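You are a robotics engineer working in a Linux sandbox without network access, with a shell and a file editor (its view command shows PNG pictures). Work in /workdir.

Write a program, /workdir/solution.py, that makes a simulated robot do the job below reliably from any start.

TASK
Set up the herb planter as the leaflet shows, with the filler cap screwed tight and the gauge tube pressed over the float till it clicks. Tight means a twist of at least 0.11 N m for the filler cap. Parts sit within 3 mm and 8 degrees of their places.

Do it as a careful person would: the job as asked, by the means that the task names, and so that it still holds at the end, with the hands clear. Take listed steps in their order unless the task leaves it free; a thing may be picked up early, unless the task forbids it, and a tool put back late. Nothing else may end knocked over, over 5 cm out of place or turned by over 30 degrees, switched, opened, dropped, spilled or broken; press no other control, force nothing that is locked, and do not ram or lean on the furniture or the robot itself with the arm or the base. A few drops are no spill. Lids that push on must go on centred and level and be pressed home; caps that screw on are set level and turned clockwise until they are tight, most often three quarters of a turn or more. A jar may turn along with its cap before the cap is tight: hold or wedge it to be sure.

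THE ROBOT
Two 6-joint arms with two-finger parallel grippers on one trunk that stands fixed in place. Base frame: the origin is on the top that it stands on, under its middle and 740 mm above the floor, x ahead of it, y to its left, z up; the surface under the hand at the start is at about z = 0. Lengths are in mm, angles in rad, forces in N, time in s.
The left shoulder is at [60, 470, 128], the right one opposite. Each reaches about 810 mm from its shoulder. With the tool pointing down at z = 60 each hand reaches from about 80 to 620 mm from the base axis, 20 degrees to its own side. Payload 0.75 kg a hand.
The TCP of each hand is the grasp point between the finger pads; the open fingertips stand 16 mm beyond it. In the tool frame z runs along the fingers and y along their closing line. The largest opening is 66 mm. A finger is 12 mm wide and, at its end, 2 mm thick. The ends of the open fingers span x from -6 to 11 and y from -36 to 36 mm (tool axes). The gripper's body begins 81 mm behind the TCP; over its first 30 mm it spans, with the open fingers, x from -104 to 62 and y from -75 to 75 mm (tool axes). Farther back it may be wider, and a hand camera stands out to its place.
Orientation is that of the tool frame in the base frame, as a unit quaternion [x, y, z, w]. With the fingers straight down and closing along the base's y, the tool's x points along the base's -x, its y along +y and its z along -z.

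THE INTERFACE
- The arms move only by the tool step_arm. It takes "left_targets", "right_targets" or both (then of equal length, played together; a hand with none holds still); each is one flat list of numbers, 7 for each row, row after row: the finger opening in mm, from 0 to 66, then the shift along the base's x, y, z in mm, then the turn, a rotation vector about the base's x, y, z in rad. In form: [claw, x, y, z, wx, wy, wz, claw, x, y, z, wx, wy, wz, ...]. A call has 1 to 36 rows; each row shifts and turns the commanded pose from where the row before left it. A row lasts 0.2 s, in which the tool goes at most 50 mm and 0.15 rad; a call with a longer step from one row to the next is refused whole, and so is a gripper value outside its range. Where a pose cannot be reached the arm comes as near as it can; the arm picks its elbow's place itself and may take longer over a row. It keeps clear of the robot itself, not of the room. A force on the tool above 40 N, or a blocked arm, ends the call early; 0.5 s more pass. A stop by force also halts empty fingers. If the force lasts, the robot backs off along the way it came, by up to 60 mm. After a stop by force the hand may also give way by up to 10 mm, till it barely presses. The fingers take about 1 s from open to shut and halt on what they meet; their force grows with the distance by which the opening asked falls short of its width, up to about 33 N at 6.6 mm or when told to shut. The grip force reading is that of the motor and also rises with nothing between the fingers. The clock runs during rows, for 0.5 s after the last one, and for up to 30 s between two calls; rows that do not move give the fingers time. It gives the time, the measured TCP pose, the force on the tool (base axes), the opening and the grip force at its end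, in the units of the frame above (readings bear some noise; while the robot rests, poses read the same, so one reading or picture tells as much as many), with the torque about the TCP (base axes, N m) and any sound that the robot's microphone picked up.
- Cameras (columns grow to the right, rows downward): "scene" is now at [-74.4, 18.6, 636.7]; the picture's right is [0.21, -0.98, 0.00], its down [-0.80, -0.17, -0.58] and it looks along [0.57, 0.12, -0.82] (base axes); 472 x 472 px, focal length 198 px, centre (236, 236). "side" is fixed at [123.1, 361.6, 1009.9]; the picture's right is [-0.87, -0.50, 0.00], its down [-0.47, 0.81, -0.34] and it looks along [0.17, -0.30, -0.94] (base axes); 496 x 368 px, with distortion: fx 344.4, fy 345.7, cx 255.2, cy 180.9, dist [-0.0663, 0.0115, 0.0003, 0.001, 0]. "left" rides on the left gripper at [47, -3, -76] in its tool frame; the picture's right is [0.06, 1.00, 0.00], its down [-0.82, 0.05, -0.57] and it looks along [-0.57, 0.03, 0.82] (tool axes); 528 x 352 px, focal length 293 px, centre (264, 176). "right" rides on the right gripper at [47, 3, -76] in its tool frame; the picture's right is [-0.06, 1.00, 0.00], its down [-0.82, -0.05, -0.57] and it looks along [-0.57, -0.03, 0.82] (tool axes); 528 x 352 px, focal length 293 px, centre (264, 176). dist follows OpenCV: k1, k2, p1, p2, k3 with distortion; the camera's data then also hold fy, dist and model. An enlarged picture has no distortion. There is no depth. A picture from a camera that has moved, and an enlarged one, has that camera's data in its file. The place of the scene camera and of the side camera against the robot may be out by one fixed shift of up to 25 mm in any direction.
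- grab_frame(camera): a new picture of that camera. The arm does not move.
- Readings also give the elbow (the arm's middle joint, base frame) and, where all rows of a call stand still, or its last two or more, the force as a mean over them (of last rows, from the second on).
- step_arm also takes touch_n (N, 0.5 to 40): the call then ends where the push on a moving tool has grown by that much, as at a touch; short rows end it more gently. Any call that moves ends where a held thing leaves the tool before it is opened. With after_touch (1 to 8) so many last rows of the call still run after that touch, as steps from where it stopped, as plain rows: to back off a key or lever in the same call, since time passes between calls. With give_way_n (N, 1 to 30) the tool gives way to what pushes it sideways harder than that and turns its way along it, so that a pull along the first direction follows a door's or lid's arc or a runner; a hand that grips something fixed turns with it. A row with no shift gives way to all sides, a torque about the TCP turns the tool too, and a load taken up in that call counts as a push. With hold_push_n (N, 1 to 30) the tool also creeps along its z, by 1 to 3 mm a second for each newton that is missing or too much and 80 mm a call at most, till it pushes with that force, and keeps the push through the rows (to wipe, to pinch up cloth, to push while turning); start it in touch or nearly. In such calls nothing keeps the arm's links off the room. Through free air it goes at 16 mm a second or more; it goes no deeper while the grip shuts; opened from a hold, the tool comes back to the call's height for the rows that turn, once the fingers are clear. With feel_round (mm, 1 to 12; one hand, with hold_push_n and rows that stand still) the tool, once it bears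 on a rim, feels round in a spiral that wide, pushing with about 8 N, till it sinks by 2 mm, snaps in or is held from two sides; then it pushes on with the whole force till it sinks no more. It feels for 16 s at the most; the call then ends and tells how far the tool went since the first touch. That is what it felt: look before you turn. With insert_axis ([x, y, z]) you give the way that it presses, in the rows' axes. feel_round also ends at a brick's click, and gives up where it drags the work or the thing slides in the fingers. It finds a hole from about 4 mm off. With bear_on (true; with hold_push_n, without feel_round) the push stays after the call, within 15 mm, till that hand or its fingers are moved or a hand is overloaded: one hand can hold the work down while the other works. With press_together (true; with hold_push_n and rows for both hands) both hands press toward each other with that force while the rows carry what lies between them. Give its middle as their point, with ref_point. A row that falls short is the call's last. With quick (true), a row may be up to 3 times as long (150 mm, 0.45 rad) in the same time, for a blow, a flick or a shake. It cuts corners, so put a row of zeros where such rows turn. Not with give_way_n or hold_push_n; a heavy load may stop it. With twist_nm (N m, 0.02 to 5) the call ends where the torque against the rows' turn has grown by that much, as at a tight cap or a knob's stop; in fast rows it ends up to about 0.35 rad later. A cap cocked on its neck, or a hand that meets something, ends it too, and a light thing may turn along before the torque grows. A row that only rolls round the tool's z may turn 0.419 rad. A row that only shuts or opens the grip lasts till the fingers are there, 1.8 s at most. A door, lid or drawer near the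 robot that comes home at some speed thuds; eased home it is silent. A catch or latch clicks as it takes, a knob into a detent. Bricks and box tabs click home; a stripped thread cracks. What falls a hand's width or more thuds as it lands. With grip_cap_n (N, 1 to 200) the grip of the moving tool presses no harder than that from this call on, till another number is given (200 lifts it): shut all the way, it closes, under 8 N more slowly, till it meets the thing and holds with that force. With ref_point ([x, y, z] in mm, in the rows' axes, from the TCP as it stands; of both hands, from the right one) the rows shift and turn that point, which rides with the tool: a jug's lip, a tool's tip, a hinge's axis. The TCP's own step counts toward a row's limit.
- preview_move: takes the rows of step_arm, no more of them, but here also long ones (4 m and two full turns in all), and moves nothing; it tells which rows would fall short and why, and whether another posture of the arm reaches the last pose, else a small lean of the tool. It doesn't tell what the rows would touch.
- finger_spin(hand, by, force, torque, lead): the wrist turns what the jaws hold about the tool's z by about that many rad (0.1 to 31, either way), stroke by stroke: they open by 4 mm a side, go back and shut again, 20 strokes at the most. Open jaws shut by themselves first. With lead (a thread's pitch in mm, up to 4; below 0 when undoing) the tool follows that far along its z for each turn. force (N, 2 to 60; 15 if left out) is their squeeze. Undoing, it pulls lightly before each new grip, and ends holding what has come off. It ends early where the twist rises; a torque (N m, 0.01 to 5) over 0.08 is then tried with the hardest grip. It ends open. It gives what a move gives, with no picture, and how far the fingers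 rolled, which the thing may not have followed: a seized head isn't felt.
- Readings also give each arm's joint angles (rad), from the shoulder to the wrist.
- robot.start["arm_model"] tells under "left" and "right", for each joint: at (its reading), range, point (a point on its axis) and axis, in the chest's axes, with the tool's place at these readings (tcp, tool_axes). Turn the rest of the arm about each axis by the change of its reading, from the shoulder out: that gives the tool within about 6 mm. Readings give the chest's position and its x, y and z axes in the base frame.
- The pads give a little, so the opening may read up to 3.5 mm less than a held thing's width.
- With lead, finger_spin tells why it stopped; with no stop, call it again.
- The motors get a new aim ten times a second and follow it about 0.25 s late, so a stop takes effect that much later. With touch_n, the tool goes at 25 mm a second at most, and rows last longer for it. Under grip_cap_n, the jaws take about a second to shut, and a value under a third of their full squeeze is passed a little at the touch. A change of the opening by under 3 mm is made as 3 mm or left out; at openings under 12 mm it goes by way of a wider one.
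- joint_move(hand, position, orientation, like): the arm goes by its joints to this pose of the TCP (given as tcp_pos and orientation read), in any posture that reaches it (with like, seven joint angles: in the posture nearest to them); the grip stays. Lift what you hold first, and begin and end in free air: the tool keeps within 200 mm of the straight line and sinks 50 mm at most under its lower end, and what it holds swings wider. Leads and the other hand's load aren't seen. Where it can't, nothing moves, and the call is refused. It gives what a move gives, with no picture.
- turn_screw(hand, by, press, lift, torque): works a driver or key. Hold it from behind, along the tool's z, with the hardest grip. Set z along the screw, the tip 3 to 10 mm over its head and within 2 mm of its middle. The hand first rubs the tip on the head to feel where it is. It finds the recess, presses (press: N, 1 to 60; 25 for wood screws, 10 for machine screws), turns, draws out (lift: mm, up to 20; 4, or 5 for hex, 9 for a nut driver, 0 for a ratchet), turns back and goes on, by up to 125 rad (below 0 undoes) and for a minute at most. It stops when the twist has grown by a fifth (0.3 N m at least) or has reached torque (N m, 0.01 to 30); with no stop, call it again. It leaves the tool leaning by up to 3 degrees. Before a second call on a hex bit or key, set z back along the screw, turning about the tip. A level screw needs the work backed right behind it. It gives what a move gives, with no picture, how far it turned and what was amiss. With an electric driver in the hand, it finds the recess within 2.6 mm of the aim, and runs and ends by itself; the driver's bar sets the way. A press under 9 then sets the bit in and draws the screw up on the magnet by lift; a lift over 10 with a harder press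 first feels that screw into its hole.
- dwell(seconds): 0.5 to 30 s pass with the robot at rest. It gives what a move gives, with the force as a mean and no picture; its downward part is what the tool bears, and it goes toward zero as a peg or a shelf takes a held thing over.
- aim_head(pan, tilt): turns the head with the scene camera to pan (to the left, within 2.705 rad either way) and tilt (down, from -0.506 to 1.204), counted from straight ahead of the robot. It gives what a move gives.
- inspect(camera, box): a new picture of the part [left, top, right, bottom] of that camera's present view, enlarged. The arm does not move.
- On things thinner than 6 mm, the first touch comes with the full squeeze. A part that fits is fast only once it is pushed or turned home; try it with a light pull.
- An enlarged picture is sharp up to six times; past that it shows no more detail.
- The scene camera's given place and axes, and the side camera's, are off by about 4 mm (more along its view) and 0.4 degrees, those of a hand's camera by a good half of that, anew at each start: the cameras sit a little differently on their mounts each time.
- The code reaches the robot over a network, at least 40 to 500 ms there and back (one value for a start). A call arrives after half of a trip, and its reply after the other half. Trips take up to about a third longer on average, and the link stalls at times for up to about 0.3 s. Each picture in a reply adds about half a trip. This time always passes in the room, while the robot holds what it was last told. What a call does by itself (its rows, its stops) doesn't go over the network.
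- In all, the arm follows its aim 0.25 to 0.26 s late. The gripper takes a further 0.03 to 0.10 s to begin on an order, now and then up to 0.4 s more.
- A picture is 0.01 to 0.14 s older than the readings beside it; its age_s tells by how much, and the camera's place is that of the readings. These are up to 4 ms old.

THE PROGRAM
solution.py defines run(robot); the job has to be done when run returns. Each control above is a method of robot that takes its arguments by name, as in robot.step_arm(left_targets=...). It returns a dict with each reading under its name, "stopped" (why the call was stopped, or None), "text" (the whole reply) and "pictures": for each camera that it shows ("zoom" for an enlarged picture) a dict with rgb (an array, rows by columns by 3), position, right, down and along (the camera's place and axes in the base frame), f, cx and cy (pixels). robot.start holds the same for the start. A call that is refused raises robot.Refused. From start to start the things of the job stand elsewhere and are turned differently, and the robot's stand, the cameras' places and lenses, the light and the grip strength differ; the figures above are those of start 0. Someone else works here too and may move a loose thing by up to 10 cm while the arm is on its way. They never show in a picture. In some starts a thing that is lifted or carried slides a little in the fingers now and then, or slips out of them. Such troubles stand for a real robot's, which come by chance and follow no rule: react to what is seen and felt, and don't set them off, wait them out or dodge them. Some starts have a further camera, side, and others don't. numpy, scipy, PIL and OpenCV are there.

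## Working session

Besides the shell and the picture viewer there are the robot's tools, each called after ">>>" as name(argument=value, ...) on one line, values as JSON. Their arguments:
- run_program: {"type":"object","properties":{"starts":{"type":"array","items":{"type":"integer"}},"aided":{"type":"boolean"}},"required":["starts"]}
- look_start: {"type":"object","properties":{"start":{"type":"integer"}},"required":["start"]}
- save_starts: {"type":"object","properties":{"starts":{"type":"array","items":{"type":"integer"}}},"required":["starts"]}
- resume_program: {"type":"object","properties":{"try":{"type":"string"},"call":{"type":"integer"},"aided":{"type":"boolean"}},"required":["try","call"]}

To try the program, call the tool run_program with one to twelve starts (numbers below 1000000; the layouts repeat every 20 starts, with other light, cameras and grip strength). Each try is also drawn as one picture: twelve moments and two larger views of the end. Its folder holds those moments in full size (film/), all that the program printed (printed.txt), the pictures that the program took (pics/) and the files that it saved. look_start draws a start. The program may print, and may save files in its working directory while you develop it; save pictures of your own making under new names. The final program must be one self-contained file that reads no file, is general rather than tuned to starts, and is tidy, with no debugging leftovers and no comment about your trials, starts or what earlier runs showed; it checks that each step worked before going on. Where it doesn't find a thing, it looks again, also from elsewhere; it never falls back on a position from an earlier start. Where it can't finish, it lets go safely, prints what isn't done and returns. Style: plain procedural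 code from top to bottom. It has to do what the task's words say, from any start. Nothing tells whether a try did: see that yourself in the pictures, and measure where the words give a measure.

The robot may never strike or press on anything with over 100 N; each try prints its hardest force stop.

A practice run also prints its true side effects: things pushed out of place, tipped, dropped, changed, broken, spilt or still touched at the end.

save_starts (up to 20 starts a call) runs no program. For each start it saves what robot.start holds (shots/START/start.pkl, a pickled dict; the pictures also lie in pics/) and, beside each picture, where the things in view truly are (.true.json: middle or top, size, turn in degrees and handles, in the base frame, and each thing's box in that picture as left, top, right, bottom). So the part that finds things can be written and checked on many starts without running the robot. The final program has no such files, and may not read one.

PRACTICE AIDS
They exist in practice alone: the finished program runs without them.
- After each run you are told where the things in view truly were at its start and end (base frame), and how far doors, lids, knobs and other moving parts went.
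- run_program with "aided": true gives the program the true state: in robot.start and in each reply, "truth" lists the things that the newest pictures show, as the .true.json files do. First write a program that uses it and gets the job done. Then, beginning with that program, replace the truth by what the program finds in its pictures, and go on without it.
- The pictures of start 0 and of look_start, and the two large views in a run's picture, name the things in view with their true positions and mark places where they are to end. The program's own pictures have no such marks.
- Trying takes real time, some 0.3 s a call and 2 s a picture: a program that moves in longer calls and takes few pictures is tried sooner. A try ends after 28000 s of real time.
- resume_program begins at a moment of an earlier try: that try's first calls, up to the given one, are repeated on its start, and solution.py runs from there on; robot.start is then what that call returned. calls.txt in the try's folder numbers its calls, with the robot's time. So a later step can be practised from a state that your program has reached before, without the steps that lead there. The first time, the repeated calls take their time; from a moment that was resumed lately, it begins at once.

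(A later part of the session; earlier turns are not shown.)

```bash
cd /workdir && cat dev/src/01* dev/src/02* dev/src/03* dev/src/04*
```

```text
"""Sets up the herb planter as its leaflet shows: cap, pots, markers, cloches, float, gauge tube.

Every thing has a small shape model whose outline is fitted to the pictures. One Kalman filter
holds the poses of the things and the errors of the arms and cameras. Lengths are in mm, angles
in rad, and poses are 4 x 4 matrices; a thing's origin is the middle of its foot.
"""
from functools import lru_cache

import cv2
import numpy as np
from scipy.spatial import ConvexHull

HANDS = ("left", "right")
UP = np.array([0.0, 0.0, 1.0])

# The leaflet, in the planter's axes: x runs toward the two necks, y toward the marker slots.
COLOURS = ("orange", "blue", "yellow")
STEPS = ("cap", "orange pot", "blue pot", "yellow pot", "orange marker", "blue marker", "yellow marker",
         "cloche 1", "cloche 2", "cloche 3", "float", "tube")
BAYS = (-105.0, -35.0, 35.0)
HOLE_Y, SLOT_Y = -16.0, 37.0
NECK, COLLAR = (110.0, -26.0), (110.0, 29.0)
DECK, SLOT_TOP, NECK_TOP, COLLAR_TOP = 56.0, 70.0, 66.0, 64.0
TRAY_FLOOR = 5.0
LEAD, STROKE, TWIST = 3.0, 1.5, 0.17

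# For each kind: radius and height, and the share of its outline that a picture needs to show.
# For the parts also: width and force of the grip, height of the fingertips on the part, and the
# heights of its foot where it clears its place, where it passes the rim and where it comes to rest.
KINDS = {
    "planter": dict(radius=155, height=70, need=0.56),
    "leaflet": dict(radius=250, height=265, need=0.4),
    "cap": dict(radius=16, height=16.3, need=0.44, width=32, force=200, hold=4, entry=66, rim=66, rest=62.4),
    "pot": dict(radius=24.5, height=60, need=0.5, width=49, force=11, hold=36, entry=56, rim=56, rest=22),
    "marker": dict(radius=19, height=80, need=0.55, width=5.5, force=200, hold=62, entry=70, rim=70, rest=56),
    "cloche": dict(radius=28.5, height=64, need=0.42, width=15, force=15, hold=53, entry=82, rim=68, rest=56),
    "float": dict(radius=8, height=59, need=0.36, width=12, force=11, hold=44, entry=64, rim=57, rest=44),
    "tube": dict(radius=11, height=66, need=0.26, width=22, force=15, hold=49, entry=103, rim=64, rest=57),
}
# The slants at which a fallen part comes to lie, where that is not just on its side.
FALLS = {"cap": (), "pot": (1.36,), "cloche": (1.57, 2.3)}
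VAGUE = {"cloche": 4.0, "tube": 1.5, "cap": 2.0}
FOOTPRINTS = {"planter": ((0, 0), (145, 56)), "leaflet": ((400, 0), (400, 210))}

# The arms: joints in use, half the dead band that friction gives each, its sag, and its give for 1 N mm.
JOINTS = [0, 1, 3, 4, 5, 6]
DEAD_BAND = np.array([1.5, 11.0, 6.0, 2.5, 3.5, 2.0]) * 1e-3
SAG = np.array([0.0, 12.0, 8.0, 10.0, 10.0, 0.0]) * 1e-3
GIVE = np.array([4.0, 3.5, 3.6, 8.0, 8.0, 8.0]) * 1e-6
OPEN, FINGERTIP = 66.0, 16.0
PAD = np.array([0.5, 0.0, 11.0])


class Trouble(Exception):
    """A step did not work out."""


# ---------------------------------------------------------------- geometry

def turn(vector):
    return cv2.Rodrigues(np.array(vector, float))[0]


def pose(place, axes=np.eye(3)):
    frame = np.eye(4)
    frame[:3, :3], frame[:3, 3] = axes, place
    return frame


def upright(place, yaw):
    return pose(place, turn(yaw * UP))


def inverse(frame):
    return pose(-frame[:3, 3] @ frame[:3, :3], frame[:3, :3].T)


def apply(frame, points):
    return np.asarray(points, float) @ frame[:3, :3].T + frame[:3, 3]


def shifted(frame, shift):
    return pose(frame[:3, 3] + shift, frame[:3, :3])


def nudged(frame, step):
    """The pose shifted by step[:3] and turned about its own origin by step[3:]."""
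    return pose(frame[:3, 3] + step[:3], turn(step[3:]) @ frame[:3, :3])


def gap(target, frame):
    """The step that nudges frame onto target."""
    axes = target[:3, :3] @ frame[:3, :3].T
    spin = (axes - axes.T)[[2, 0, 1], [1, 2, 0]] / 2
    if np.trace(axes) < 2.9999:
        spin = cv2.Rodrigues(axes)[0].ravel()
    return np.concatenate([target[:3, 3] - frame[:3, 3], spin])


def length(vector):
    return np.linalg.norm(vector, axis=-1)


def wrap(angle):
    return (angle + np.pi) % (2 * np.pi) - np.pi


def heading(vector):
    return np.arctan2(vector[1], vector[0])


def lean(frame):
    return np.arccos(np.clip(frame[2, 2], -1, 1))


def lying(frame):
    return lean(frame) > 0.8


# ---------------------------------------------------------------- shapes

def lathe(*profile, at=(0.0, 0.0)):
    """Corners of a round body from its (radius, height) pairs."""
    angles = np.linspace(0, 2 * np.pi, 40, endpoint=False)
    return np.vstack([np.c_[at[0] + r * np.cos(angles), at[1] + r * np.sin(angles), np.full(40, z)]
                      for r, z in profile])


def block(half_x, half_y, *heights, at=(0.0, 0.0)):
    """Points round the edges of a box."""
    steps = np.linspace(-1, 1, 15)
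    rim = [(x, y) for x in steps for y in steps if max(abs(x), abs(y)) == 1]
    return np.array([(at[0] + x * half_x, at[1] + y * half_y, z) for z in heights for x, y in rim])


def piece(corners, cue=None, role="solid", samples=48):
    """A convex piece. A solid hides what is behind it; a hole, a ring and glass do not."""
    made = dict(corners=corners, cue=cue, role=role, samples=samples)
    if role == "solid":
        made["planes"] = np.unique(ConvexHull(corners).equations.round(4), axis=0)
        made["middle"] = corners.mean(0)
        made["reach"] = length(corners - made["middle"]).max()
    return made


def shape(kind, colour=None):
    if kind == "cap":
        return [piece(lathe((16.15, 0.0), (16.15, 14.9), (14.9, 16.25)), "knurl", samples=90)]
    if kind == "pot":
        return [piece(lathe((24.65, 33.8), (24.7, 45.2), (23.9, 46.2)), colour, samples=90),
                piece(lathe((17.2, 0.0), (23.0, 33.8)), colour, samples=80),
                piece(lathe((21.3, 46.2)), colour, "hole"),
                piece(lathe((9, 52), (15, 56), (15, 60)), role="glass")]
    if kind == "marker":
        return [piece(block(18.6, 2.9, 56.8, 79.8), colour, samples=70),
                piece(block(6.78, 2.82, 0.0, 57.8), colour, samples=110)]
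    if kind == "cloche":
        return [piece(lathe((7.35, 51.1), (7.9, 63.2), (6.9, 64.2)), "green", samples=70),
                piece(lathe((28.0, 2.2)), "band", "ring", samples=70),
                piece(lathe((28.15, 1), (27.5, 32), (27.1, 39), (25.2, 45), (19.9, 49), (10, 51)), "dome", "glass", 90)]
    if kind == "float":
        return [piece(lathe((6.3, 44.0), (6.3, 54.7), (3.3, 59.0)), "red", samples=90),
                piece(lathe((8.0, 0.3), (8.0, 17.5), (4.3, 22.2)), "cork", samples=50),
                piece(lathe((2.6, 21), (2.6, 44)))]
    if kind == "tube":
        return ([piece(lathe((11.4, z)), "line", "ring") for z in (33.9, 46.3, 58.6)]
                + [piece(lathe((11.3, 63.7)), "band", "ring"),
                   piece(lathe((11.2, 0.0), (11.2, 65.3)), "glass", "glass", samples=60)])
    if kind == "leaflet":
        sheet = [(depth + 0.577 * z, y, z) for depth in (0, 2) for y in np.linspace(-210, 210, 22)
                 for z in np.linspace(3, 263, 14)]
        return [piece(np.array(sheet), "paper", samples=200)]
    pieces = [piece(block(144.5, 55.5, DECK - 5.7, DECK - 0.5), "white", samples=0),
              piece(block(145.05, 56.05, DECK), "white", "glass", samples=220),
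              piece(block(145.05, 56.05, DECK - 5.7), "hem", "glass", samples=220),
              piece(block(143, 54, 0, DECK - 6)),
              piece(lathe((7.7, NECK_TOP - 0.3), at=NECK), "white", "hole", samples=24),
              piece(lathe((11.25, COLLAR_TOP - 0.3), at=COLLAR), "white", "hole", samples=36),
              piece(lathe((11, DECK), (11, NECK_TOP - 0.5), at=NECK)),
              piece(lathe((14.5, DECK), (14.5, COLLAR_TOP - 0.5), at=COLLAR))]
    for x in BAYS:
        pieces += [piece(lathe((22, DECK), (22, DECK - 5.7), at=(x, HOLE_Y)), "white", "hole", samples=40),
                   piece(block(7.2, 3.2, SLOT_TOP, at=(x, SLOT_Y)), "white", "hole", samples=24),
                   piece(block(10.5, 6.5, DECK, SLOT_TOP - 0.2, at=(x, SLOT_Y)))]
    return pieces


def tipped(thing, yaw, slant):
    """The pose of a thing that is tipped so far and touches the table, with its middle over the origin."""
    axes = turn(yaw * UP) @ turn([slant, 0, 0])
    lowest = min((part["corners"] @ axes[2]).min(initial=0) for part in thing["pieces"])
    return pose([*-axes[:2, 2] * thing["height"] / 2, -lowest], axes)


@lru_cache(maxsize=32)
def gripper_shape(opening):
    """Fingers, their slides and the gripper's body, in tool axes."""
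    finger = np.array([(6.9, 0.36, 17.06), (-2.47, -0.03, 16.15), (6.9, 2.05, 17.06), (-2.47, 2.05, 16.15),
                       (16.88, 4.67, -30), (-19.37, 4.67, -30), (16.88, 20.8, -30), (-19.37, 26.77, -30)])
    root = block(22, 13, -81, -29, at=(-1, 18))
    slide = block(21, 18, -81, -36, at=(6, 24))
    pieces = [piece(block(83, 75, -200, -82, at=(-21, 0)))]
    for side in (-1, 1):
        for corners, cue in ((finger, "black"), (root, None), (slide, None)):
            pieces.append(piece((corners + [0, opening / 2, 0]) * [1, side, 1], cue, samples=140))
    return pieces


# ---------------------------------------------------------------- what is known

# An arm's share of the filter: joint offsets, flex, stand, camera mount, and this posture's play.
OFFSET, FLEX, STAND, MOUNT, PLAY = (np.arange(6) + 6 * k for k in range(5))
ARM_DOUBT = np.array([0.015, 0.025, 0.025, 0.04, 0.04, 0.07] + [0.01, 0.015, 0.04, 0.04, 0.03, 0.03]
                     + [0.7] * 3 + [0.002] * 3 + [2.5] * 3 + [0.005] * 3 + [0.0006] * 6)


def camera_axes(picture):
    u, _, v = np.linalg.svd(np.c_[picture["right"], picture["down"], picture["along"]])
    return pose(picture["position"], u @ v)


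def new_arm(start, hand, first):
    model = start["arm_model"][hand]
    points = np.array(model["point"])[JOINTS]
    signs = np.where([1, 0, 0, 1, 0, 1], np.sign(model["axis"][0][2]), 1.0)
    upper = points[2] - points[1]
    outward = turn(signs[0] * model["at"][0] * UP)[:, 0]
    bend = np.arctan2(upper @ outward, upper[2]) - model["at"][1]
    limits = np.array(model["range"])[JOINTS]
    limits[[2, 4], 0] = bend + 0.3, 0.2  # elbow and wrist are never quite straight
    tool = pose(start[hand + "_tcp_pos"], np.array(model["tool_axes"]).T)
    return dict(slots=first + np.arange(30), signs=signs, limits=limits, bend=bend,
                shoulder=points[1] + np.round(start["chest position"]), upper=length(upper),
                fore=length(points[4] - points[2]), wrist=length(model["tcp"] - points[4]),
                mount=inverse(tool) @ camera_axes(start["pictures"][hand]),
                wound=np.zeros(6), push=0.0, grip=OPEN, parked=False)


def new_world(robot):
    start = robot.start
    world = dict(robot=robot, things={}, white={}, scene=np.arange(60, 66),
                 arms={hand: new_arm(start, hand, 30 * k) for k, hand in enumerate(HANDS)},
                 lens=dict(start["pictures"]))
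    listed = [(kind, kind, None) for kind in ("planter", "leaflet", "cap", "float", "tube")]
    for number, colour in enumerate(COLOURS, 1):
        listed += [(colour + " pot", "pot", colour), (colour + " marker", "marker", colour),
                   (f"cloche {number}", "cloche", None)]
    for k, (name, kind, colour) in enumerate(listed):
        world["things"][name] = dict(KINDS[kind], name=name, kind=kind, pieces=shape(kind, colour),
                                     slots=66 + 6 * k + np.arange(6), pose=None, on=None, fast=False, turned=0.0,
                                     grips=[], falls=FALLS.get(kind, (1.57,)), in_holder=kind in ("marker", "float", "tube"))
    doubt = np.concatenate([ARM_DOUBT, ARM_DOUBT, [13] * 3, [0.008] * 3, np.zeros(6 * len(listed))])
    world["state"], world["cov"] = np.zeros(len(doubt)), np.diag(doubt ** 2)
    take_readings(world, start)
    for arm in world["arms"].values():
        arm["goal"] = arm["joints"]
    return world


def take_readings(world, reply):
    world["reply"] = reply
    for hand, arm in world["arms"].items():
        joints = np.array(reply[hand + "_joint angles"])[JOINTS] * arm["signs"]
        frame, rates = forward(arm, joints)
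        rest = reply[hand + "_tcp_pos"] - frame[:3, 3]
        arm["joints"] = joints + rates[:3].T @ np.linalg.solve(rates[:3] @ rates[:3].T + 1e5 * np.eye(3), rest)
        arm["opening"] = reply[hand + "_width"]


def forward(arm, joints):
    """The tool's pose at these joint angles, and how it changes with each of them."""
    waist = turn(joints[0] * UP)
    side = waist[:, 1]
    fore = turn((joints[1] + joints[2]) * side) @ waist
    rolled = fore @ turn(joints[3] * UP)
    axes = rolled @ turn([0, joints[4], 0]) @ turn(joints[5] * UP)
    elbow = arm["shoulder"] + arm["upper"] * turn((joints[1] + arm["bend"]) * side)[:, 2]
    wrist = elbow + arm["fore"] * fore[:, 2]
    tcp = wrist + arm["wrist"] * axes[:, 2]
    spins = np.array([UP, side, side, fore[:, 2], rolled[:, 1], axes[:, 2]])
    levers = tcp - np.array([arm["shoulder"], arm["shoulder"], elbow, wrist, wrist, wrist])
    return pose(tcp, axes), np.vstack([np.cross(spins, levers).T, spins.T])


def backward(arm, frame):
    """Joint angles for a tool pose, elbow up; a pose too far off gives a stretched arm."""
    reach = frame[:3, 3] - arm["wrist"] * frame[:3, 2] - arm["shoulder"]
    upper, fore = arm["upper"], arm["fore"]
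    fold = np.arccos(np.clip((reach @ reach - upper ** 2 - fore ** 2) / (2 * upper * fore), -1, 1))
    pitch = np.arctan2(length(reach[:2]), reach[2]) - np.arctan2(fore * np.sin(fold), upper + fore * np.cos(fold))
    rest = (turn(heading(reach) * UP) @ turn([0, pitch + fold, 0])).T @ frame[:3, :3]
    return np.array([heading(reach), pitch - arm["bend"], fold + arm["bend"], heading(rest[:, 2]),
                     lean(rest), np.arctan2(rest[2, 1], -rest[2, 0])])


def loads(frame, rates, offset=(0, 0, -120)):
    """How hard a weight at this point of the tool pulls on each joint, for a lever of 300 mm."""
    return -(rates[2] + np.cross(rates[3:].T, frame[:3, :3] @ offset)[:, 2]) / 300


def tool_pose(world, hand, joints=None, state=None):
    """Where the tool truly is at these readings."""
    arm = world["arms"][hand]
    joints = arm["joints"] if joints is None else joints
    errors = (world["state"] if state is None else state)[arm["slots"]]
    frame, rates = forward(arm, joints)
    weight = loads(frame, rates)
    bent = joints + errors[OFFSET] + errors[PLAY]
    bent[1:5] += errors[FLEX[:4]] * weight[1:5]
    bent[3:5] += errors[FLEX[4:]] * (loads(frame, rates, (-30, 0, -120)) - weight)[3:5]
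    return nudged(pose(arm["shoulder"]), errors[STAND]) @ shifted(forward(arm, bent)[0], -arm["shoulder"])


def joints_for(world, hand, frame):
    """The readings at which the tool truly has this pose."""
    arm = world["arms"][hand]
    wanted = backward(arm, frame)
    joints = wanted.copy()
    for _ in range(3):
        joints += wrap(wanted - backward(arm, tool_pose(world, hand, joints)))
< truncated lines 321-387 >
...  """Kalman update from a fitted outline; a fit that is too much of a surprise is left out."""
    state, cov = world["state"], world["cov"]
    size = max(thing["radius"], thing["height"] / 2)
    flaws = np.c_[np.diag([0.08] * 3 + [0.12 / size] * 3), np.append(fit["frame"][:3, 3], [0] * 3) * 0.2 / size]
    flaws = VAGUE.get(thing["kind"], 1.0) * fit["rows"] @ flaws
    noise = np.eye(6) + flaws @ flaws.T
    guess = state
    for _ in range(3):
        frame, rates = seen_from(world, camera, thing, guess)
        rates = fit["rows"] @ rates
        news = rates @ (guess - state) - fit["rest"] - fit["rows"] @ gap(frame, fit["frame"])
        spread = np.linalg.inv(rates @ cov @ rates.T + noise)
        gain = cov @ rates.T @ spread
        guess, before = state + gain @ news, guess
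        if np.abs(guess - before).max() < 0.5:
            break
    fit["surprise"] = news @ spread @ news
    if fit["surprise"] > limit:
        return False
    keep = np.eye(len(state)) - gain @ rates
    world["state"], world["cov"] = guess, keep @ cov @ keep.T + gain @ noise @ gain.T
    return True


# ---------------------------------------------------------------- outlines in pictures

# For each cue: the mix of red, green and blue that stands out, a good contrast in that mix, the
# half width of a ring (0 for an edge), the outline's roughness, and the test for its colour.
CUES = {
    "white": ((0, 0.3, 0.7), 30, 0, 0.11, lambda r, g, b: (b > 0.6 * r) & (r > 0.75 * g) & (b > 40)),
    "hem": ((1, -0.65, 0), 14, 0, 0.11, lambda r, g, b: r > 0.8 * g),
    "paper": ((-1, 0, 1), 14, 0, 0.11, lambda r, g, b: (b > 0.72 * r) & (r > 0.9 * g) & (b > 40)),
    "black": ((-2, 0, 1), 60, 0, 0.11, lambda r, g, b: r < 150),
    "knurl": ((-0.4, -0.4, -0.2), 24, 0, 0.28, lambda r, g, b: (r < 85) & (r < 1.45 * b + 10) & (g < 1.25 * r + 4)),
    "orange": ((1, -1, 0), 22, 0, 0.11, lambda r, g, b: (g < 0.6 * r) & (g > 0.2 * r) & (b < 0.42 * r) & (r > 30)),
    "yellow": ((0, 1, -1), 25, 0, 0.11, lambda r, g, b: (b < 0.48 * g) & (g > 0.62 * r) & (g < 1.05 * r) & (r > 30)),
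    "blue": ((-1, 0, 1), 25, 0, 0.11, lambda r, g, b: (b > 1.4 * r + 4) & (b > 1.1 * g)),
    "red": ((1, -1, 0), 35, 0, 0.14, lambda r, g, b: (g < 0.42 * r) & (b > 0.4 * g) & (r > 25)),
    "green": ((-1, 1, 0), 12, 0, 0.16, lambda r, g, b: (g > 1.18 * r) & (b > 0.65 * g) & (b < 1.1 * g) & (g > 22)),
    "cork": ((0.85, 0, -1), 13, 0, 0.16, lambda r, g, b: (r > 1.45 * b) & (g > 0.5 * r)),
    "glass": ((-2, 1, 0), 14, 0, 0.11, lambda r, g, b: g > 0.7 * r),
    "dome": ((-1.5, 0.5, 0), 18, 0, 0.25, lambda r, g, b: (r < 1.5 * g) & (g > 22)),
    "band": ((-2, 1.2, 0), 12, 2.4, 0.3, lambda r, g, b: g > 0.8 * r),
    "line": ((-1, -0.5, 1), 10, 1.2, 0.18, lambda r, g, b: b > 0.4 * r),
}


def take_view(world, camera, point=None, radius=None):
    """A picture, enlarged to this radius round a point if one is given."""
    robot, lens = world["robot"], world["lens"][camera]
    size = np.array(lens["rgb"].shape[1::-1])
    share = 1.0
    if point is not None:
        point = apply(inverse(camera_pose(world, camera)), point)
        share = np.clip(2 * radius * lens["f"] / max(point[2], 1) / size[1], 1 / 6, 1)
    if share > 0.9:
        picture = robot.grab_frame(camera=camera)["pictures"][camera]
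    else:
        corner = np.clip(pixels(lens, point) - share * size / 2, 0, size * (1 - share))
        box = [int(v) for v in (*corner, *(corner + share * size))]
        picture = robot.inspect(camera=camera, box=box)["pictures"]["zoom"]
    return dict(picture, camera=camera, cues={})


def pixels(view, points):
    return points[..., :2] / np.maximum(points[..., 2:], 1) * view["f"] + [view["cx"] - 0.5, view["cy"] - 0.5]


def sample(image, places):
    places = places.astype(np.float32)
    return cv2.remap(image, places[..., 0], places[..., 1], cv2.INTER_LINEAR, borderMode=cv2.BORDER_REPLICATE)


def cue_images(world, view, cue, blur):
    """The picture in the cue's mix of colours, and a weight where it has the cue's colour, larger in shade."""
    if (cue, blur) not in view["cues"]:
        rgb = cv2.GaussianBlur(view["rgb"].astype(np.float32), (0, 0), 0.8) / world["white"].get(view["camera"], 1)
        mix, *_, test = CUES[cue]
        fits = test(*rgb.transpose(2, 0, 1)) / np.clip(cv2.blur(rgb.max(2), (11, 11)) / 110 + 0.15, 0.45, 1)
        fits[[0, -1]] = fits[:, [0, -1]] = 0
        view["cues"][cue, blur] = cv2.GaussianBlur(rgb @ np.float32(mix), (0, 0), blur + 0.01), fits
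    return view["cues"][cue, blur]


def gripper(world, hand):
    return dict(name=hand, kind="gripper", pieces=gripper_shape(world["arms"][hand]["opening"]), slots=[],
                pose=np.eye(4), on=hand, in_holder=False, radius=40.0, height=0.0, need=0.8)


def hidden(solid, eye, points, margin, beyond=1.0):
    """Which lines of sight from the eye to the points pass through the solid, grown by a margin."""
    rays = points - eye
    result = length(np.cross(solid["middle"] - eye, rays)) < (solid["reach"] + 3) * length(rays)
    if result.any():
        slope = rays[result] @ solid["planes"][:, :3].T + 1e-9
        cross = (margin - solid["planes"] @ np.append(eye, 1)) / slope
        enter = np.where(slope < 0, cross, 0).max(1)
        result[result] = enter < np.minimum(np.where(slope > 0, cross, beyond).min(1), beyond)
    return result


def piece_outline(part, frame, eye):
    """Points along a piece's outline (own axes) and their outward normals in the picture."""
    corners = part["corners"]
    if part["role"] == "hole" and corners[0, 2] != corners[-1, 2]:
        top, bottom = np.split(corners, 2)
        corners = np.where((((eye - top) * (top - top.mean(0))).sum(1) > 0)[:, None], top, bottom)
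    seen = apply(frame, corners)
    corners, seen = corners[seen[:, 2] > 8], seen[seen[:, 2] > 8]
    if len(seen) < 4:
        return np.zeros((0, 3)), np.zeros((0, 2))
    flat = seen[:, :2] / seen[:, 2:]
    begin = cv2.convexHull((flat * 1000).astype(np.float32), returnPoints=False).ravel()
    end = np.roll(begin, -1)
    spans = length(corners[end] - corners[begin]) + 1e-9
    along = (np.arange(part["samples"]) + 0.5) / part["samples"] * spans.sum()
    edge = np.searchsorted(np.cumsum(spans), along)
    back = ((np.cumsum(spans)[edge] - along) / spans[edge])[:, None]
    normals = (flat[end] - flat[begin])[edge] @ [[0, -1], [1, 0]]
    normals *= (-1 if part["role"] == "hole" else 1) / (length(normals)[:, None] + 1e-12)
    return back * corners[begin[edge]] + (1 - back) * corners[end[edge]], normals


def outline(view, thing, frame, screens=()):
    """The visible outline of a thing at this pose in the camera's axes: (cue, points, normals) each."""
    eye = inverse(frame)[:3, 3]
    parts = [part for part in thing["pieces"] if part["cue"]]
    traced = [piece_outline(part, frame, eye) for part in parts]
    points, normals = (np.vstack(arrays) for arrays in zip(*traced))
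    owner = np.repeat(np.arange(len(parts)), [len(found) for found, _ in traced])
    cues = np.array([part["cue"] for part in parts])[owner]
    keep = points[:, 2] > (24 if thing["in_holder"] else -25)
    facing = np.abs((points * (eye - points))[:, :2].sum(1)) > 0.5 * length(points[:, :2]) * length((eye - points)[:, :2])
    roles = np.array([part["role"] for part in parts])[owner]
    keep &= (facing | (roles != "ring")) & (((eye - points)[:, 2] > 0.2 * length(eye - points)) | (roles != "hole"))
    for solid in thing["pieces"]:
        if solid["role"] == "solid":
            other = np.array([part is not solid for part in parts])[owner] & (roles != "hole")
            alike = other & (cues == solid["cue"])
            keep[other] &= ~hidden(solid, eye, points[other], -0.2)
            keep[alike] &= ~hidden(solid, eye, points[alike], 0.3, 3.0)
    for solid, placed in screens:
        keep[keep] = ~hidden(solid, placed[:3, 3], apply(placed @ frame, points[keep]), 1.0)
    if screens:
        places = pixels(view, apply(frame, points))
        keep &= ((places > 4) & (places < np.array(view["rgb"].shape[1::-1]) - 5)).all(1)
    return [(cue, points[keep & (cues == cue)], normals[keep & (cues == cue)]) for cue in sorted(set(cues[keep]))]


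def screens_for(world, camera, thing):
    """The solids, apart from the camera's own housing, that may hide a thing, each with the camera's pose in its axes."""
    eye = camera_pose(world, camera)
    screens = []
    for other in [*world["things"].values(), *(gripper(world, hand) for hand in HANDS)]:
        if other["name"] != thing["name"] and other["pose"] is not None:
            placed = inverse(thing_pose(world, other)) @ eye
            screens += [(part, placed) for part in other["pieces"]
                        if part["role"] == "solid" and (part["planes"] @ placed[:, 3]).max() > 3]
    return screens


def response(world, view, cue, places, normals, scale, span):
    """How well the cue shows at these pixels, 1 for a good contrast; scale is in pixels a mm."""
    contrast, ring = CUES[cue][1:3]
    image, fits = cue_images(world, view, cue, int(ring * scale / 2) / 2)
    step = normals * max(span, ring * scale)
    inner, outer = sample(image, places - step), sample(image, places + step)
    if ring:
        rise = sample(image, places) - (inner + outer) / 2 - np.abs(inner - outer) / 2
        return rise * sample(fits, places) / contrast
    return (inner - outer) * sample(fits, places - step - normals) / contrast


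def slide(world, view, thing, frame, shifts, step, screens=(), likely=1e3):
    """Tries the outline at each shift (camera axes), favouring those of a likely length;
    gives score and pose of the best two that lie apart."""
    scores, count = np.zeros(len(shifts)), 0
    for cue, points, normals in outline(view, thing, frame, screens):
        seen = apply(frame, points[::2])
        scale = view["f"] / np.median(seen[:, 2])
        places = pixels(view, seen + shifts[:, None])
        scores += np.clip(response(world, view, cue, places, normals[::2], scale, max(1.5, step * scale)), -0.5, 1).sum(1)
        count += len(seen)
    scores *= 1 - 0.2 * np.minimum(length(shifts) / likely, 1) ** 2
    best = np.argmax(scores)
    second = np.argmax(scores * (length(shifts - shifts[best]) > 6 * step))
    return [(scores[k] / (count + 5), shifted(frame, shifts[k])) for k in (best, second)]


def grid(axes, reach, step):
    """Shifts over a square that two axes span."""
    ticks = np.arange(-int(reach / step), int(reach / step) + 1) * step
    return np.stack(np.meshgrid(ticks, ticks), -1).reshape(-1, 2) @ axes


def edges_near(world, view, traced, frame, reach):
    """For each point of an outline: the offset in pixels to its edge, that edge's strength,
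    the offset's rate of change with the pose and with a swelling of the outline, and its noise."""
    found = []
    for cue, points, normals in traced:
        seen = apply(frame, points)
        scale = view["f"] / seen[:, 2]
        half = np.ceil(max(2.5, reach * np.median(scale)))
        ticks = np.arange(-half - 0.5, half + 0.6, 0.5)
        places = pixels(view, seen)[:, None] + normals[:, None] * ticks[:, None]
        values = response(world, view, cue, places, normals[:, None], np.median(scale), 1.5)
        peak = 1 + np.argmax((values * np.exp(-0.5 * (ticks / half) ** 2))[:, 1:-1], 1)
        for _ in range(2):
            near = np.take_along_axis(values, peak[:, None] + [-1, 0, 1], 1)
            peak = np.clip(peak + np.argmax(near, 1) - 1, 1, len(ticks) - 2)
        before, top, after = np.take_along_axis(values, peak[:, None] + [-1, 0, 1], 1).T
        offsets = ticks[peak] + np.clip((before - after) / np.minimum(before - 2 * top + after, -1e-6), -1, 1) / 4
        across = np.c_[normals, -(normals * seen[:, :2]).sum(1) / seen[:, 2]] * scale[:, None]
        rates = np.c_[across, np.cross(seen - frame[:3, 3], across), 0.3 + 0.08 * scale]
        found.append((offsets, np.where(top >= np.maximum(before, after), top, 0), rates,
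                      0.35 + scale * CUES[cue][3]))
    return [np.concatenate(column) for column in zip(*found)]


def fit_outline(world, view, thing, frame, prior, screens, reaches=(3.0, 2.0, 1.2, 0.8)):
    """Pulls a thing's outline onto the picture's edges. Gives the pose in the camera's axes,
    the share of the outline that is borne out, and what the picture tells about that pose."""
    stiffness = np.eye(7)
    stiffness[:6, :6] = np.linalg.inv(prior)
    first, swell = frame, 0.0
    for reach in reaches:
        traced = outline(view, thing, frame, screens)
        if sum(len(points) for _, points, _ in traced) < 14:
            return None
        offsets, strength, rates, sigma = edges_near(world, view, traced, frame, reach)
        tolerance = sigma * max(1.0, 1.2 * reach)
        offsets, step = offsets - swell * rates[:, 6], np.zeros(7)
        for _ in range(6):
            weights = np.clip(2 * strength - 0.6, 0, 1) / (1 + ((offsets - rates @ step) / tolerance) ** 2) ** 2 / sigma ** 2
            step = np.linalg.solve(rates.T @ (rates * weights[:, None]) + stiffness,
                                   rates.T @ (weights * offsets) - stiffness @ np.append(gap(frame, first), swell))
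        frame, swell = nudged(frame, step[:6]), swell + step[6]
    misses = rates @ step - offsets
    system = np.c_[rates[:, 6], rates[:, :6], misses] * np.sqrt(weights)[:, None]
    system = np.linalg.qr(np.vstack([system, [1, 0, 0, 0, 0, 0, 0, swell]]), mode="r")
    good = (strength > 0.35) & (np.abs(misses) < 1.5 * sigma)
    return dict(frame=frame, rows=system[1:7, 1:7], rest=system[1:7, 7], support=good.sum() / (len(good) + 4),
                count=good.sum())


def borne_out(thing, fit, clearly=False):
    """Whether a picture bears a fit out; one that lies far from where it was expected has to do so clearly."""
    return bool(fit) and fit["support"] > thing["need"] + 0.12 * (clearly or fit.get("far", False)) and fit["count"] > 18


def fit_near(world, view, thing, slack=0.0):
    """Fits a thing near where it is believed to be, or up to slack farther off."""
    camera = view["camera"]
    frame, rates = seen_from(world, camera, thing, world["state"])
    prior = rates @ world["cov"] @ rates.T
    screens = screens_for(world, camera, thing)
    reach = min(3.5 * np.sqrt(np.linalg.eigvalsh(prior[:3, :3])[-1]) + 2.5, 45) + slack
    step = max(0.8, reach / 28)
    axes = np.eye(3)[:2] if thing["on"] == camera else camera_pose(world, camera)[:2, :3]
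    score, nearby = slide(world, view, thing, frame, grid(axes, reach, step), step, screens, reach - slack)[0]
    prior = 4 * prior + np.diag([0.3] * 3 + [0.003] * 3) ** 2
    prior[:3, :3] += 4 * axes.T @ axes
    reaches = (8.0, 5.0) if reach > 12 and thing["kind"] == "planter" else ()
    fit = score > 0.1 and fit_outline(world, view, thing, nearby, prior, screens, reaches + (3.0, 2.0, 1.2, 0.8))
    if fit:
        fit["far"] = length(gap(fit["frame"], frame)[:3]) > 6
    return fit
```

```bash
cd /workdir && sed -n 108,182p dev/src/03*; cat dev/src/05*
```

```text
    arm = world["arms"][hand]
    wanted = backward(arm, frame)
    joints = wanted.copy()
    for _ in range(3):
        joints += wrap(wanted - backward(arm, tool_pose(world, hand, joints)))
    return joints


def camera_pose(world, camera, state=None):
    state = world["state"] if state is None else state
    if camera == "scene":
        return nudged(camera_axes(world["lens"]["scene"]), state[world["scene"]])
    return tool_pose(world, camera, state=state) @ mount_pose(world, camera, state)


def mount_pose(world, hand, state):
    arm = world["arms"][hand]
    return nudged(arm["mount"], state[arm["slots"][MOUNT]])


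def own_pose(world, thing, state=None):
    """A thing's pose on what bears it: the table, the planter or a hand."""
    state = world["state"] if state is None else state
    return nudged(thing["pose"], state[thing["slots"]]) if len(thing["slots"]) else thing["pose"]


def thing_pose(world, thing, state=None):
    frame = own_pose(world, thing, state)
    if thing["on"] in HANDS:
        return tool_pose(world, thing["on"], state=state) @ frame
    if thing["on"] == "planter":
        return own_pose(world, world["things"]["planter"], state) @ frame
    return frame


def forget(world, slots, doubt):
    world["state"][slots] = 0
    world["cov"][slots, :] = 0
    world["cov"][:, slots] = 0
    loosen(world, slots, doubt)


def loosen(world, slots, doubt):
    """Adds doubt: a list of deviations, or a matrix whose columns are independent errors."""
    doubt = np.diag(doubt) if np.ndim(doubt) == 1 else doubt
    world["cov"][np.ix_(slots, slots)] += doubt @ doubt.T


def assume(world, thing, on, frame, doubt):
    thing["on"], thing["pose"] = on, frame
    forget(world, thing["slots"], doubt)


def seen_from(world, camera, thing, state):
    """A thing's pose in a camera's axes, and how it changes with the state."""
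    def relative(values):
        if thing["on"] == camera:
            return inverse(mount_pose(world, camera, values)) @ own_pose(world, thing, values)
        return inverse(camera_pose(world, camera, values)) @ thing_pose(world, thing, values)

    shares = {"scene": world["scene"], "planter": world["things"]["planter"]["slots"], None: [],
              **{hand: arm["slots"] for hand, arm in world["arms"].items()}}
    frame, rates = relative(state), np.zeros((6, len(state)))
    for slot in {*thing["slots"], *shares[camera], *shares[thing["on"]]}:
        moved = state.copy()
        moved[slot] += 1e-4
        rates[:, slot] = gap(relative(moved), frame) / 1e-4
    return frame, rates


def absorb(world, camera, thing, fit, limit=np.inf):
    """Kalman update from a fitted outline; a fit that is too much of a surprise is left out."""
    state, cov = world["state"], world["cov"]
    size = max(thing["radius"], thing["height"] / 2)
    flaws = np.c_[np.diag([0.08] * 3 + [0.12 / size] * 3), np.append(fit["frame"][:3, 3], [0] * 3) * 0.2 / size]
# ---------------------------------------------------------------- moving

def command(world, control, **arguments):
    """Calls a control of the robot, takes in its readings and tells why it stopped, if it did."""
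    before = {hand: arm["joints"] for hand, arm in world["arms"].items()}
    try:
        take_readings(world, getattr(world["robot"], control)(**arguments))
    except world["robot"].Refused as refusal:
        for arm in world["arms"].values():
            let_be(arm)
        raise Trouble(refusal) from refusal
    for hand, arm in world["arms"].items():
        moved = np.abs(arm["joints"] - before[hand])
        forget(world, arm["slots"][PLAY[moved > 0.0007]], ARM_DOUBT[PLAY[moved > 0.0007]])
        loosen(world, arm["slots"][OFFSET], [0.0008 * min(moved.max(), 1)] * 6)
        if held_by(world, hand) and any(sound in str(world["reply"].get("heard")) for sound in ("click", "snap")):
            held_by(world, hand)["fast"] = True
    return world["reply"]["stopped"]


def aim_for(arm):
    """The pose to ask for so that the joints rest at their goal against friction, sag and a push downward."""
    frame, rates = forward(arm, arm["goal"])
    return forward(arm, arm["goal"] + arm["wound"] - SAG * loads(frame, rates) - GIVE * rates[2] * arm["push"])[0]


def play(world, hand, steps, **options):
    """Sends the steps as rows, and two more for the arm to come to rest; tells why it stopped, if it did."""
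    arm, rows = world["arms"][hand], []
    arm["parked"] = False
    for step in [*steps, np.zeros(6), np.zeros(6)]:
        parts = int(max(length(step[:3]) / 49, length(step[3:]) / 0.148)) + 1
        rows += [[arm["grip"], *(step / parts)]] * parts
    for first in range(0, len(rows), 36):
        stopped = command(world, "step_arm", **{hand + "_targets": np.ravel(rows[first:first + 36]).tolist()}, **options)
        if stopped or "hold_push_n" in options:
            let_be(arm)
            return stopped
    return None


def drive(world, hand, path, push=0.0):
    """Takes the joints along a path, a row for each point."""
    arm, steps = world["arms"][hand], []
    for joints in path:
        before = aim_for(arm)
        moving = np.abs(joints - arm["goal"]) > 0.0008
        arm["wound"] = np.where(moving, DEAD_BAND * np.sign(joints - arm["goal"]), arm["wound"])
        arm["goal"], arm["push"] = np.where(moving, joints, arm["goal"]), push
        steps.append(gap(aim_for(arm), before))
    stopped = play(world, hand, steps)
    if stopped:
        raise Trouble(stopped)


def relax(world, hand):
    """Takes the strain out of the arm where it stands."""
    arm = world["arms"][hand]
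    before = aim_for(arm)
    let_be(arm)
    play(world, hand, [gap(aim_for(arm), before)])


def let_be(arm):
    """Takes the arm's present posture as its goal."""
    arm["goal"], arm["wound"], arm["push"] = arm["joints"], np.zeros(6), 0.0


def joint_room(arm, joints):
    """How far the joints are from their limits."""
    return min((joints - arm["limits"][:, 0]).min(), (arm["limits"][:, 1] - joints).min())


def line(world, hand, frame, pace=36.0, trust=1.0):
    """Moves the tool straight to a pose, by up to pace mm a row, with a soft start and end.
    The share trust of what it then falls short is taken for the arm's lasting lag."""
    arm = world["arms"][hand]
    first, last = arm["goal"], joints_for(world, hand, frame)
    if joint_room(arm, last) < -0.05:
        raise Trouble(f"the {hand} hand does not reach there")
    begin, end = forward(arm, first)[0], forward(arm, last)[0]
    step = gap(end, begin)
    count = int(max(length(step[:3]) / pace, length(step[3:]) / 0.125, np.abs(last - first).max() / 0.14)) + 2
    speeds = np.minimum(np.minimum(np.arange(1, count + 1) / 2, np.arange(count, 0, -1) / 3), 1)
    path = [backward(arm, pose(begin[:3, 3] + share * step[:3], forward(arm, first + share * (last - first))[0][:3, :3]))
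            for share in np.cumsum(speeds) / speeds.sum()]
    drive(world, hand, path)
    arm["goal"] = arm["goal"] + trust * (arm["joints"] - arm["goal"])


def settle(world, hand, frame, point=(0, 0, FINGERTIP), within=1.0):
    """Corrects the tool in free air till a point of it is in place."""
    for _ in range(4):
        here = tool_pose(world, hand)
        if length((apply(frame, point) - apply(here, point)) * [1, 1, 0.6]) < within and length(gap(frame, here)[3:]) < 0.02:
            break
        line(world, hand, frame, pace=10, trust=0.5)


def set_grip(world, hand, opening, force=200):
    arm = world["arms"][hand]
    arm["grip"] = float(min(opening, OPEN))
    play(world, hand, [np.zeros(6)], grip_cap_n=force)


def held_by(world, hand):
    return next((thing for thing in world["things"].values() if thing["on"] == hand), None)


def within_reach(arm, frame):
    """The pose, drawn in toward the shoulder as far as the arm needs."""
    reach = frame[:3, 3] - arm["wrist"] * frame[:3, 2] - arm["shoulder"]
    most = np.sqrt((0.965 * (arm["upper"] + arm["fore"])) ** 2 - reach[2] ** 2)
    return shifted(frame, reach * [1, 1, 0] * min(most / length(reach[:2]) - 1, 0))


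def raised(world, hand, frame, below):
    """The pose lifted till all that hangs so far below the TCP passes over the things on the table."""
    tops = [thing_pose(world, thing)[2, 3] + thing["height"] for thing in world["things"].values()
            if thing["pose"] is not None and thing["on"] not in HANDS and thing["kind"] != "leaflet"]
    return within_reach(world["arms"][hand], shifted(frame, UP * max(max(tops + [90]) + 22 + below - frame[2, 3], 0)))


def aloft(world, hand, frame):
    """The pose raised for what the hand holds, as nearly as the joints allow."""
    load = held_by(world, hand)
    frame = raised(world, hand, frame, length(own_pose(world, load)[:3, 3]) if load else FINGERTIP)
    return tool_pose(world, hand, np.clip(joints_for(world, hand, frame), *world["arms"][hand]["limits"].T))


def travel(world, hand, frame):
    """Moves up, across and down to a pose."""
    for stop in (aloft(world, hand, tool_pose(world, hand)), aloft(world, hand, frame), frame):
        if length(gap(stop, tool_pose(world, hand)) * [1, 1, 1, 100, 100, 100]) > 8:
            line(world, hand, stop)


def tool_axes(yaw, tilt):
    """Fingers down, the camera looking toward the heading yaw, and the fingers tilted that way."""
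    return turn(yaw * UP) @ np.diag([-1.0, 1, -1]) @ turn([0, -tilt, 0])


def park(world, hand):
    """Takes an empty hand aside, to where its camera watches the planter."""
    arm = world["arms"][hand]
    if arm["parked"]:
        return
    side = np.sign(arm["shoulder"][1])
    planter = world["things"]["planter"]
    middle = np.array([350.0, 140 * side, 0]) if planter["pose"] is None else thing_pose(world, planter)[:3, 3]
    place = np.array([340, middle[1] + 400 * side, 250])
    travel(world, hand, pose(place, tool_axes(heading(middle - place), 0.5)))
    if arm["grip"] < OPEN:
        set_grip(world, hand, OPEN)
    arm["parked"] = True
```

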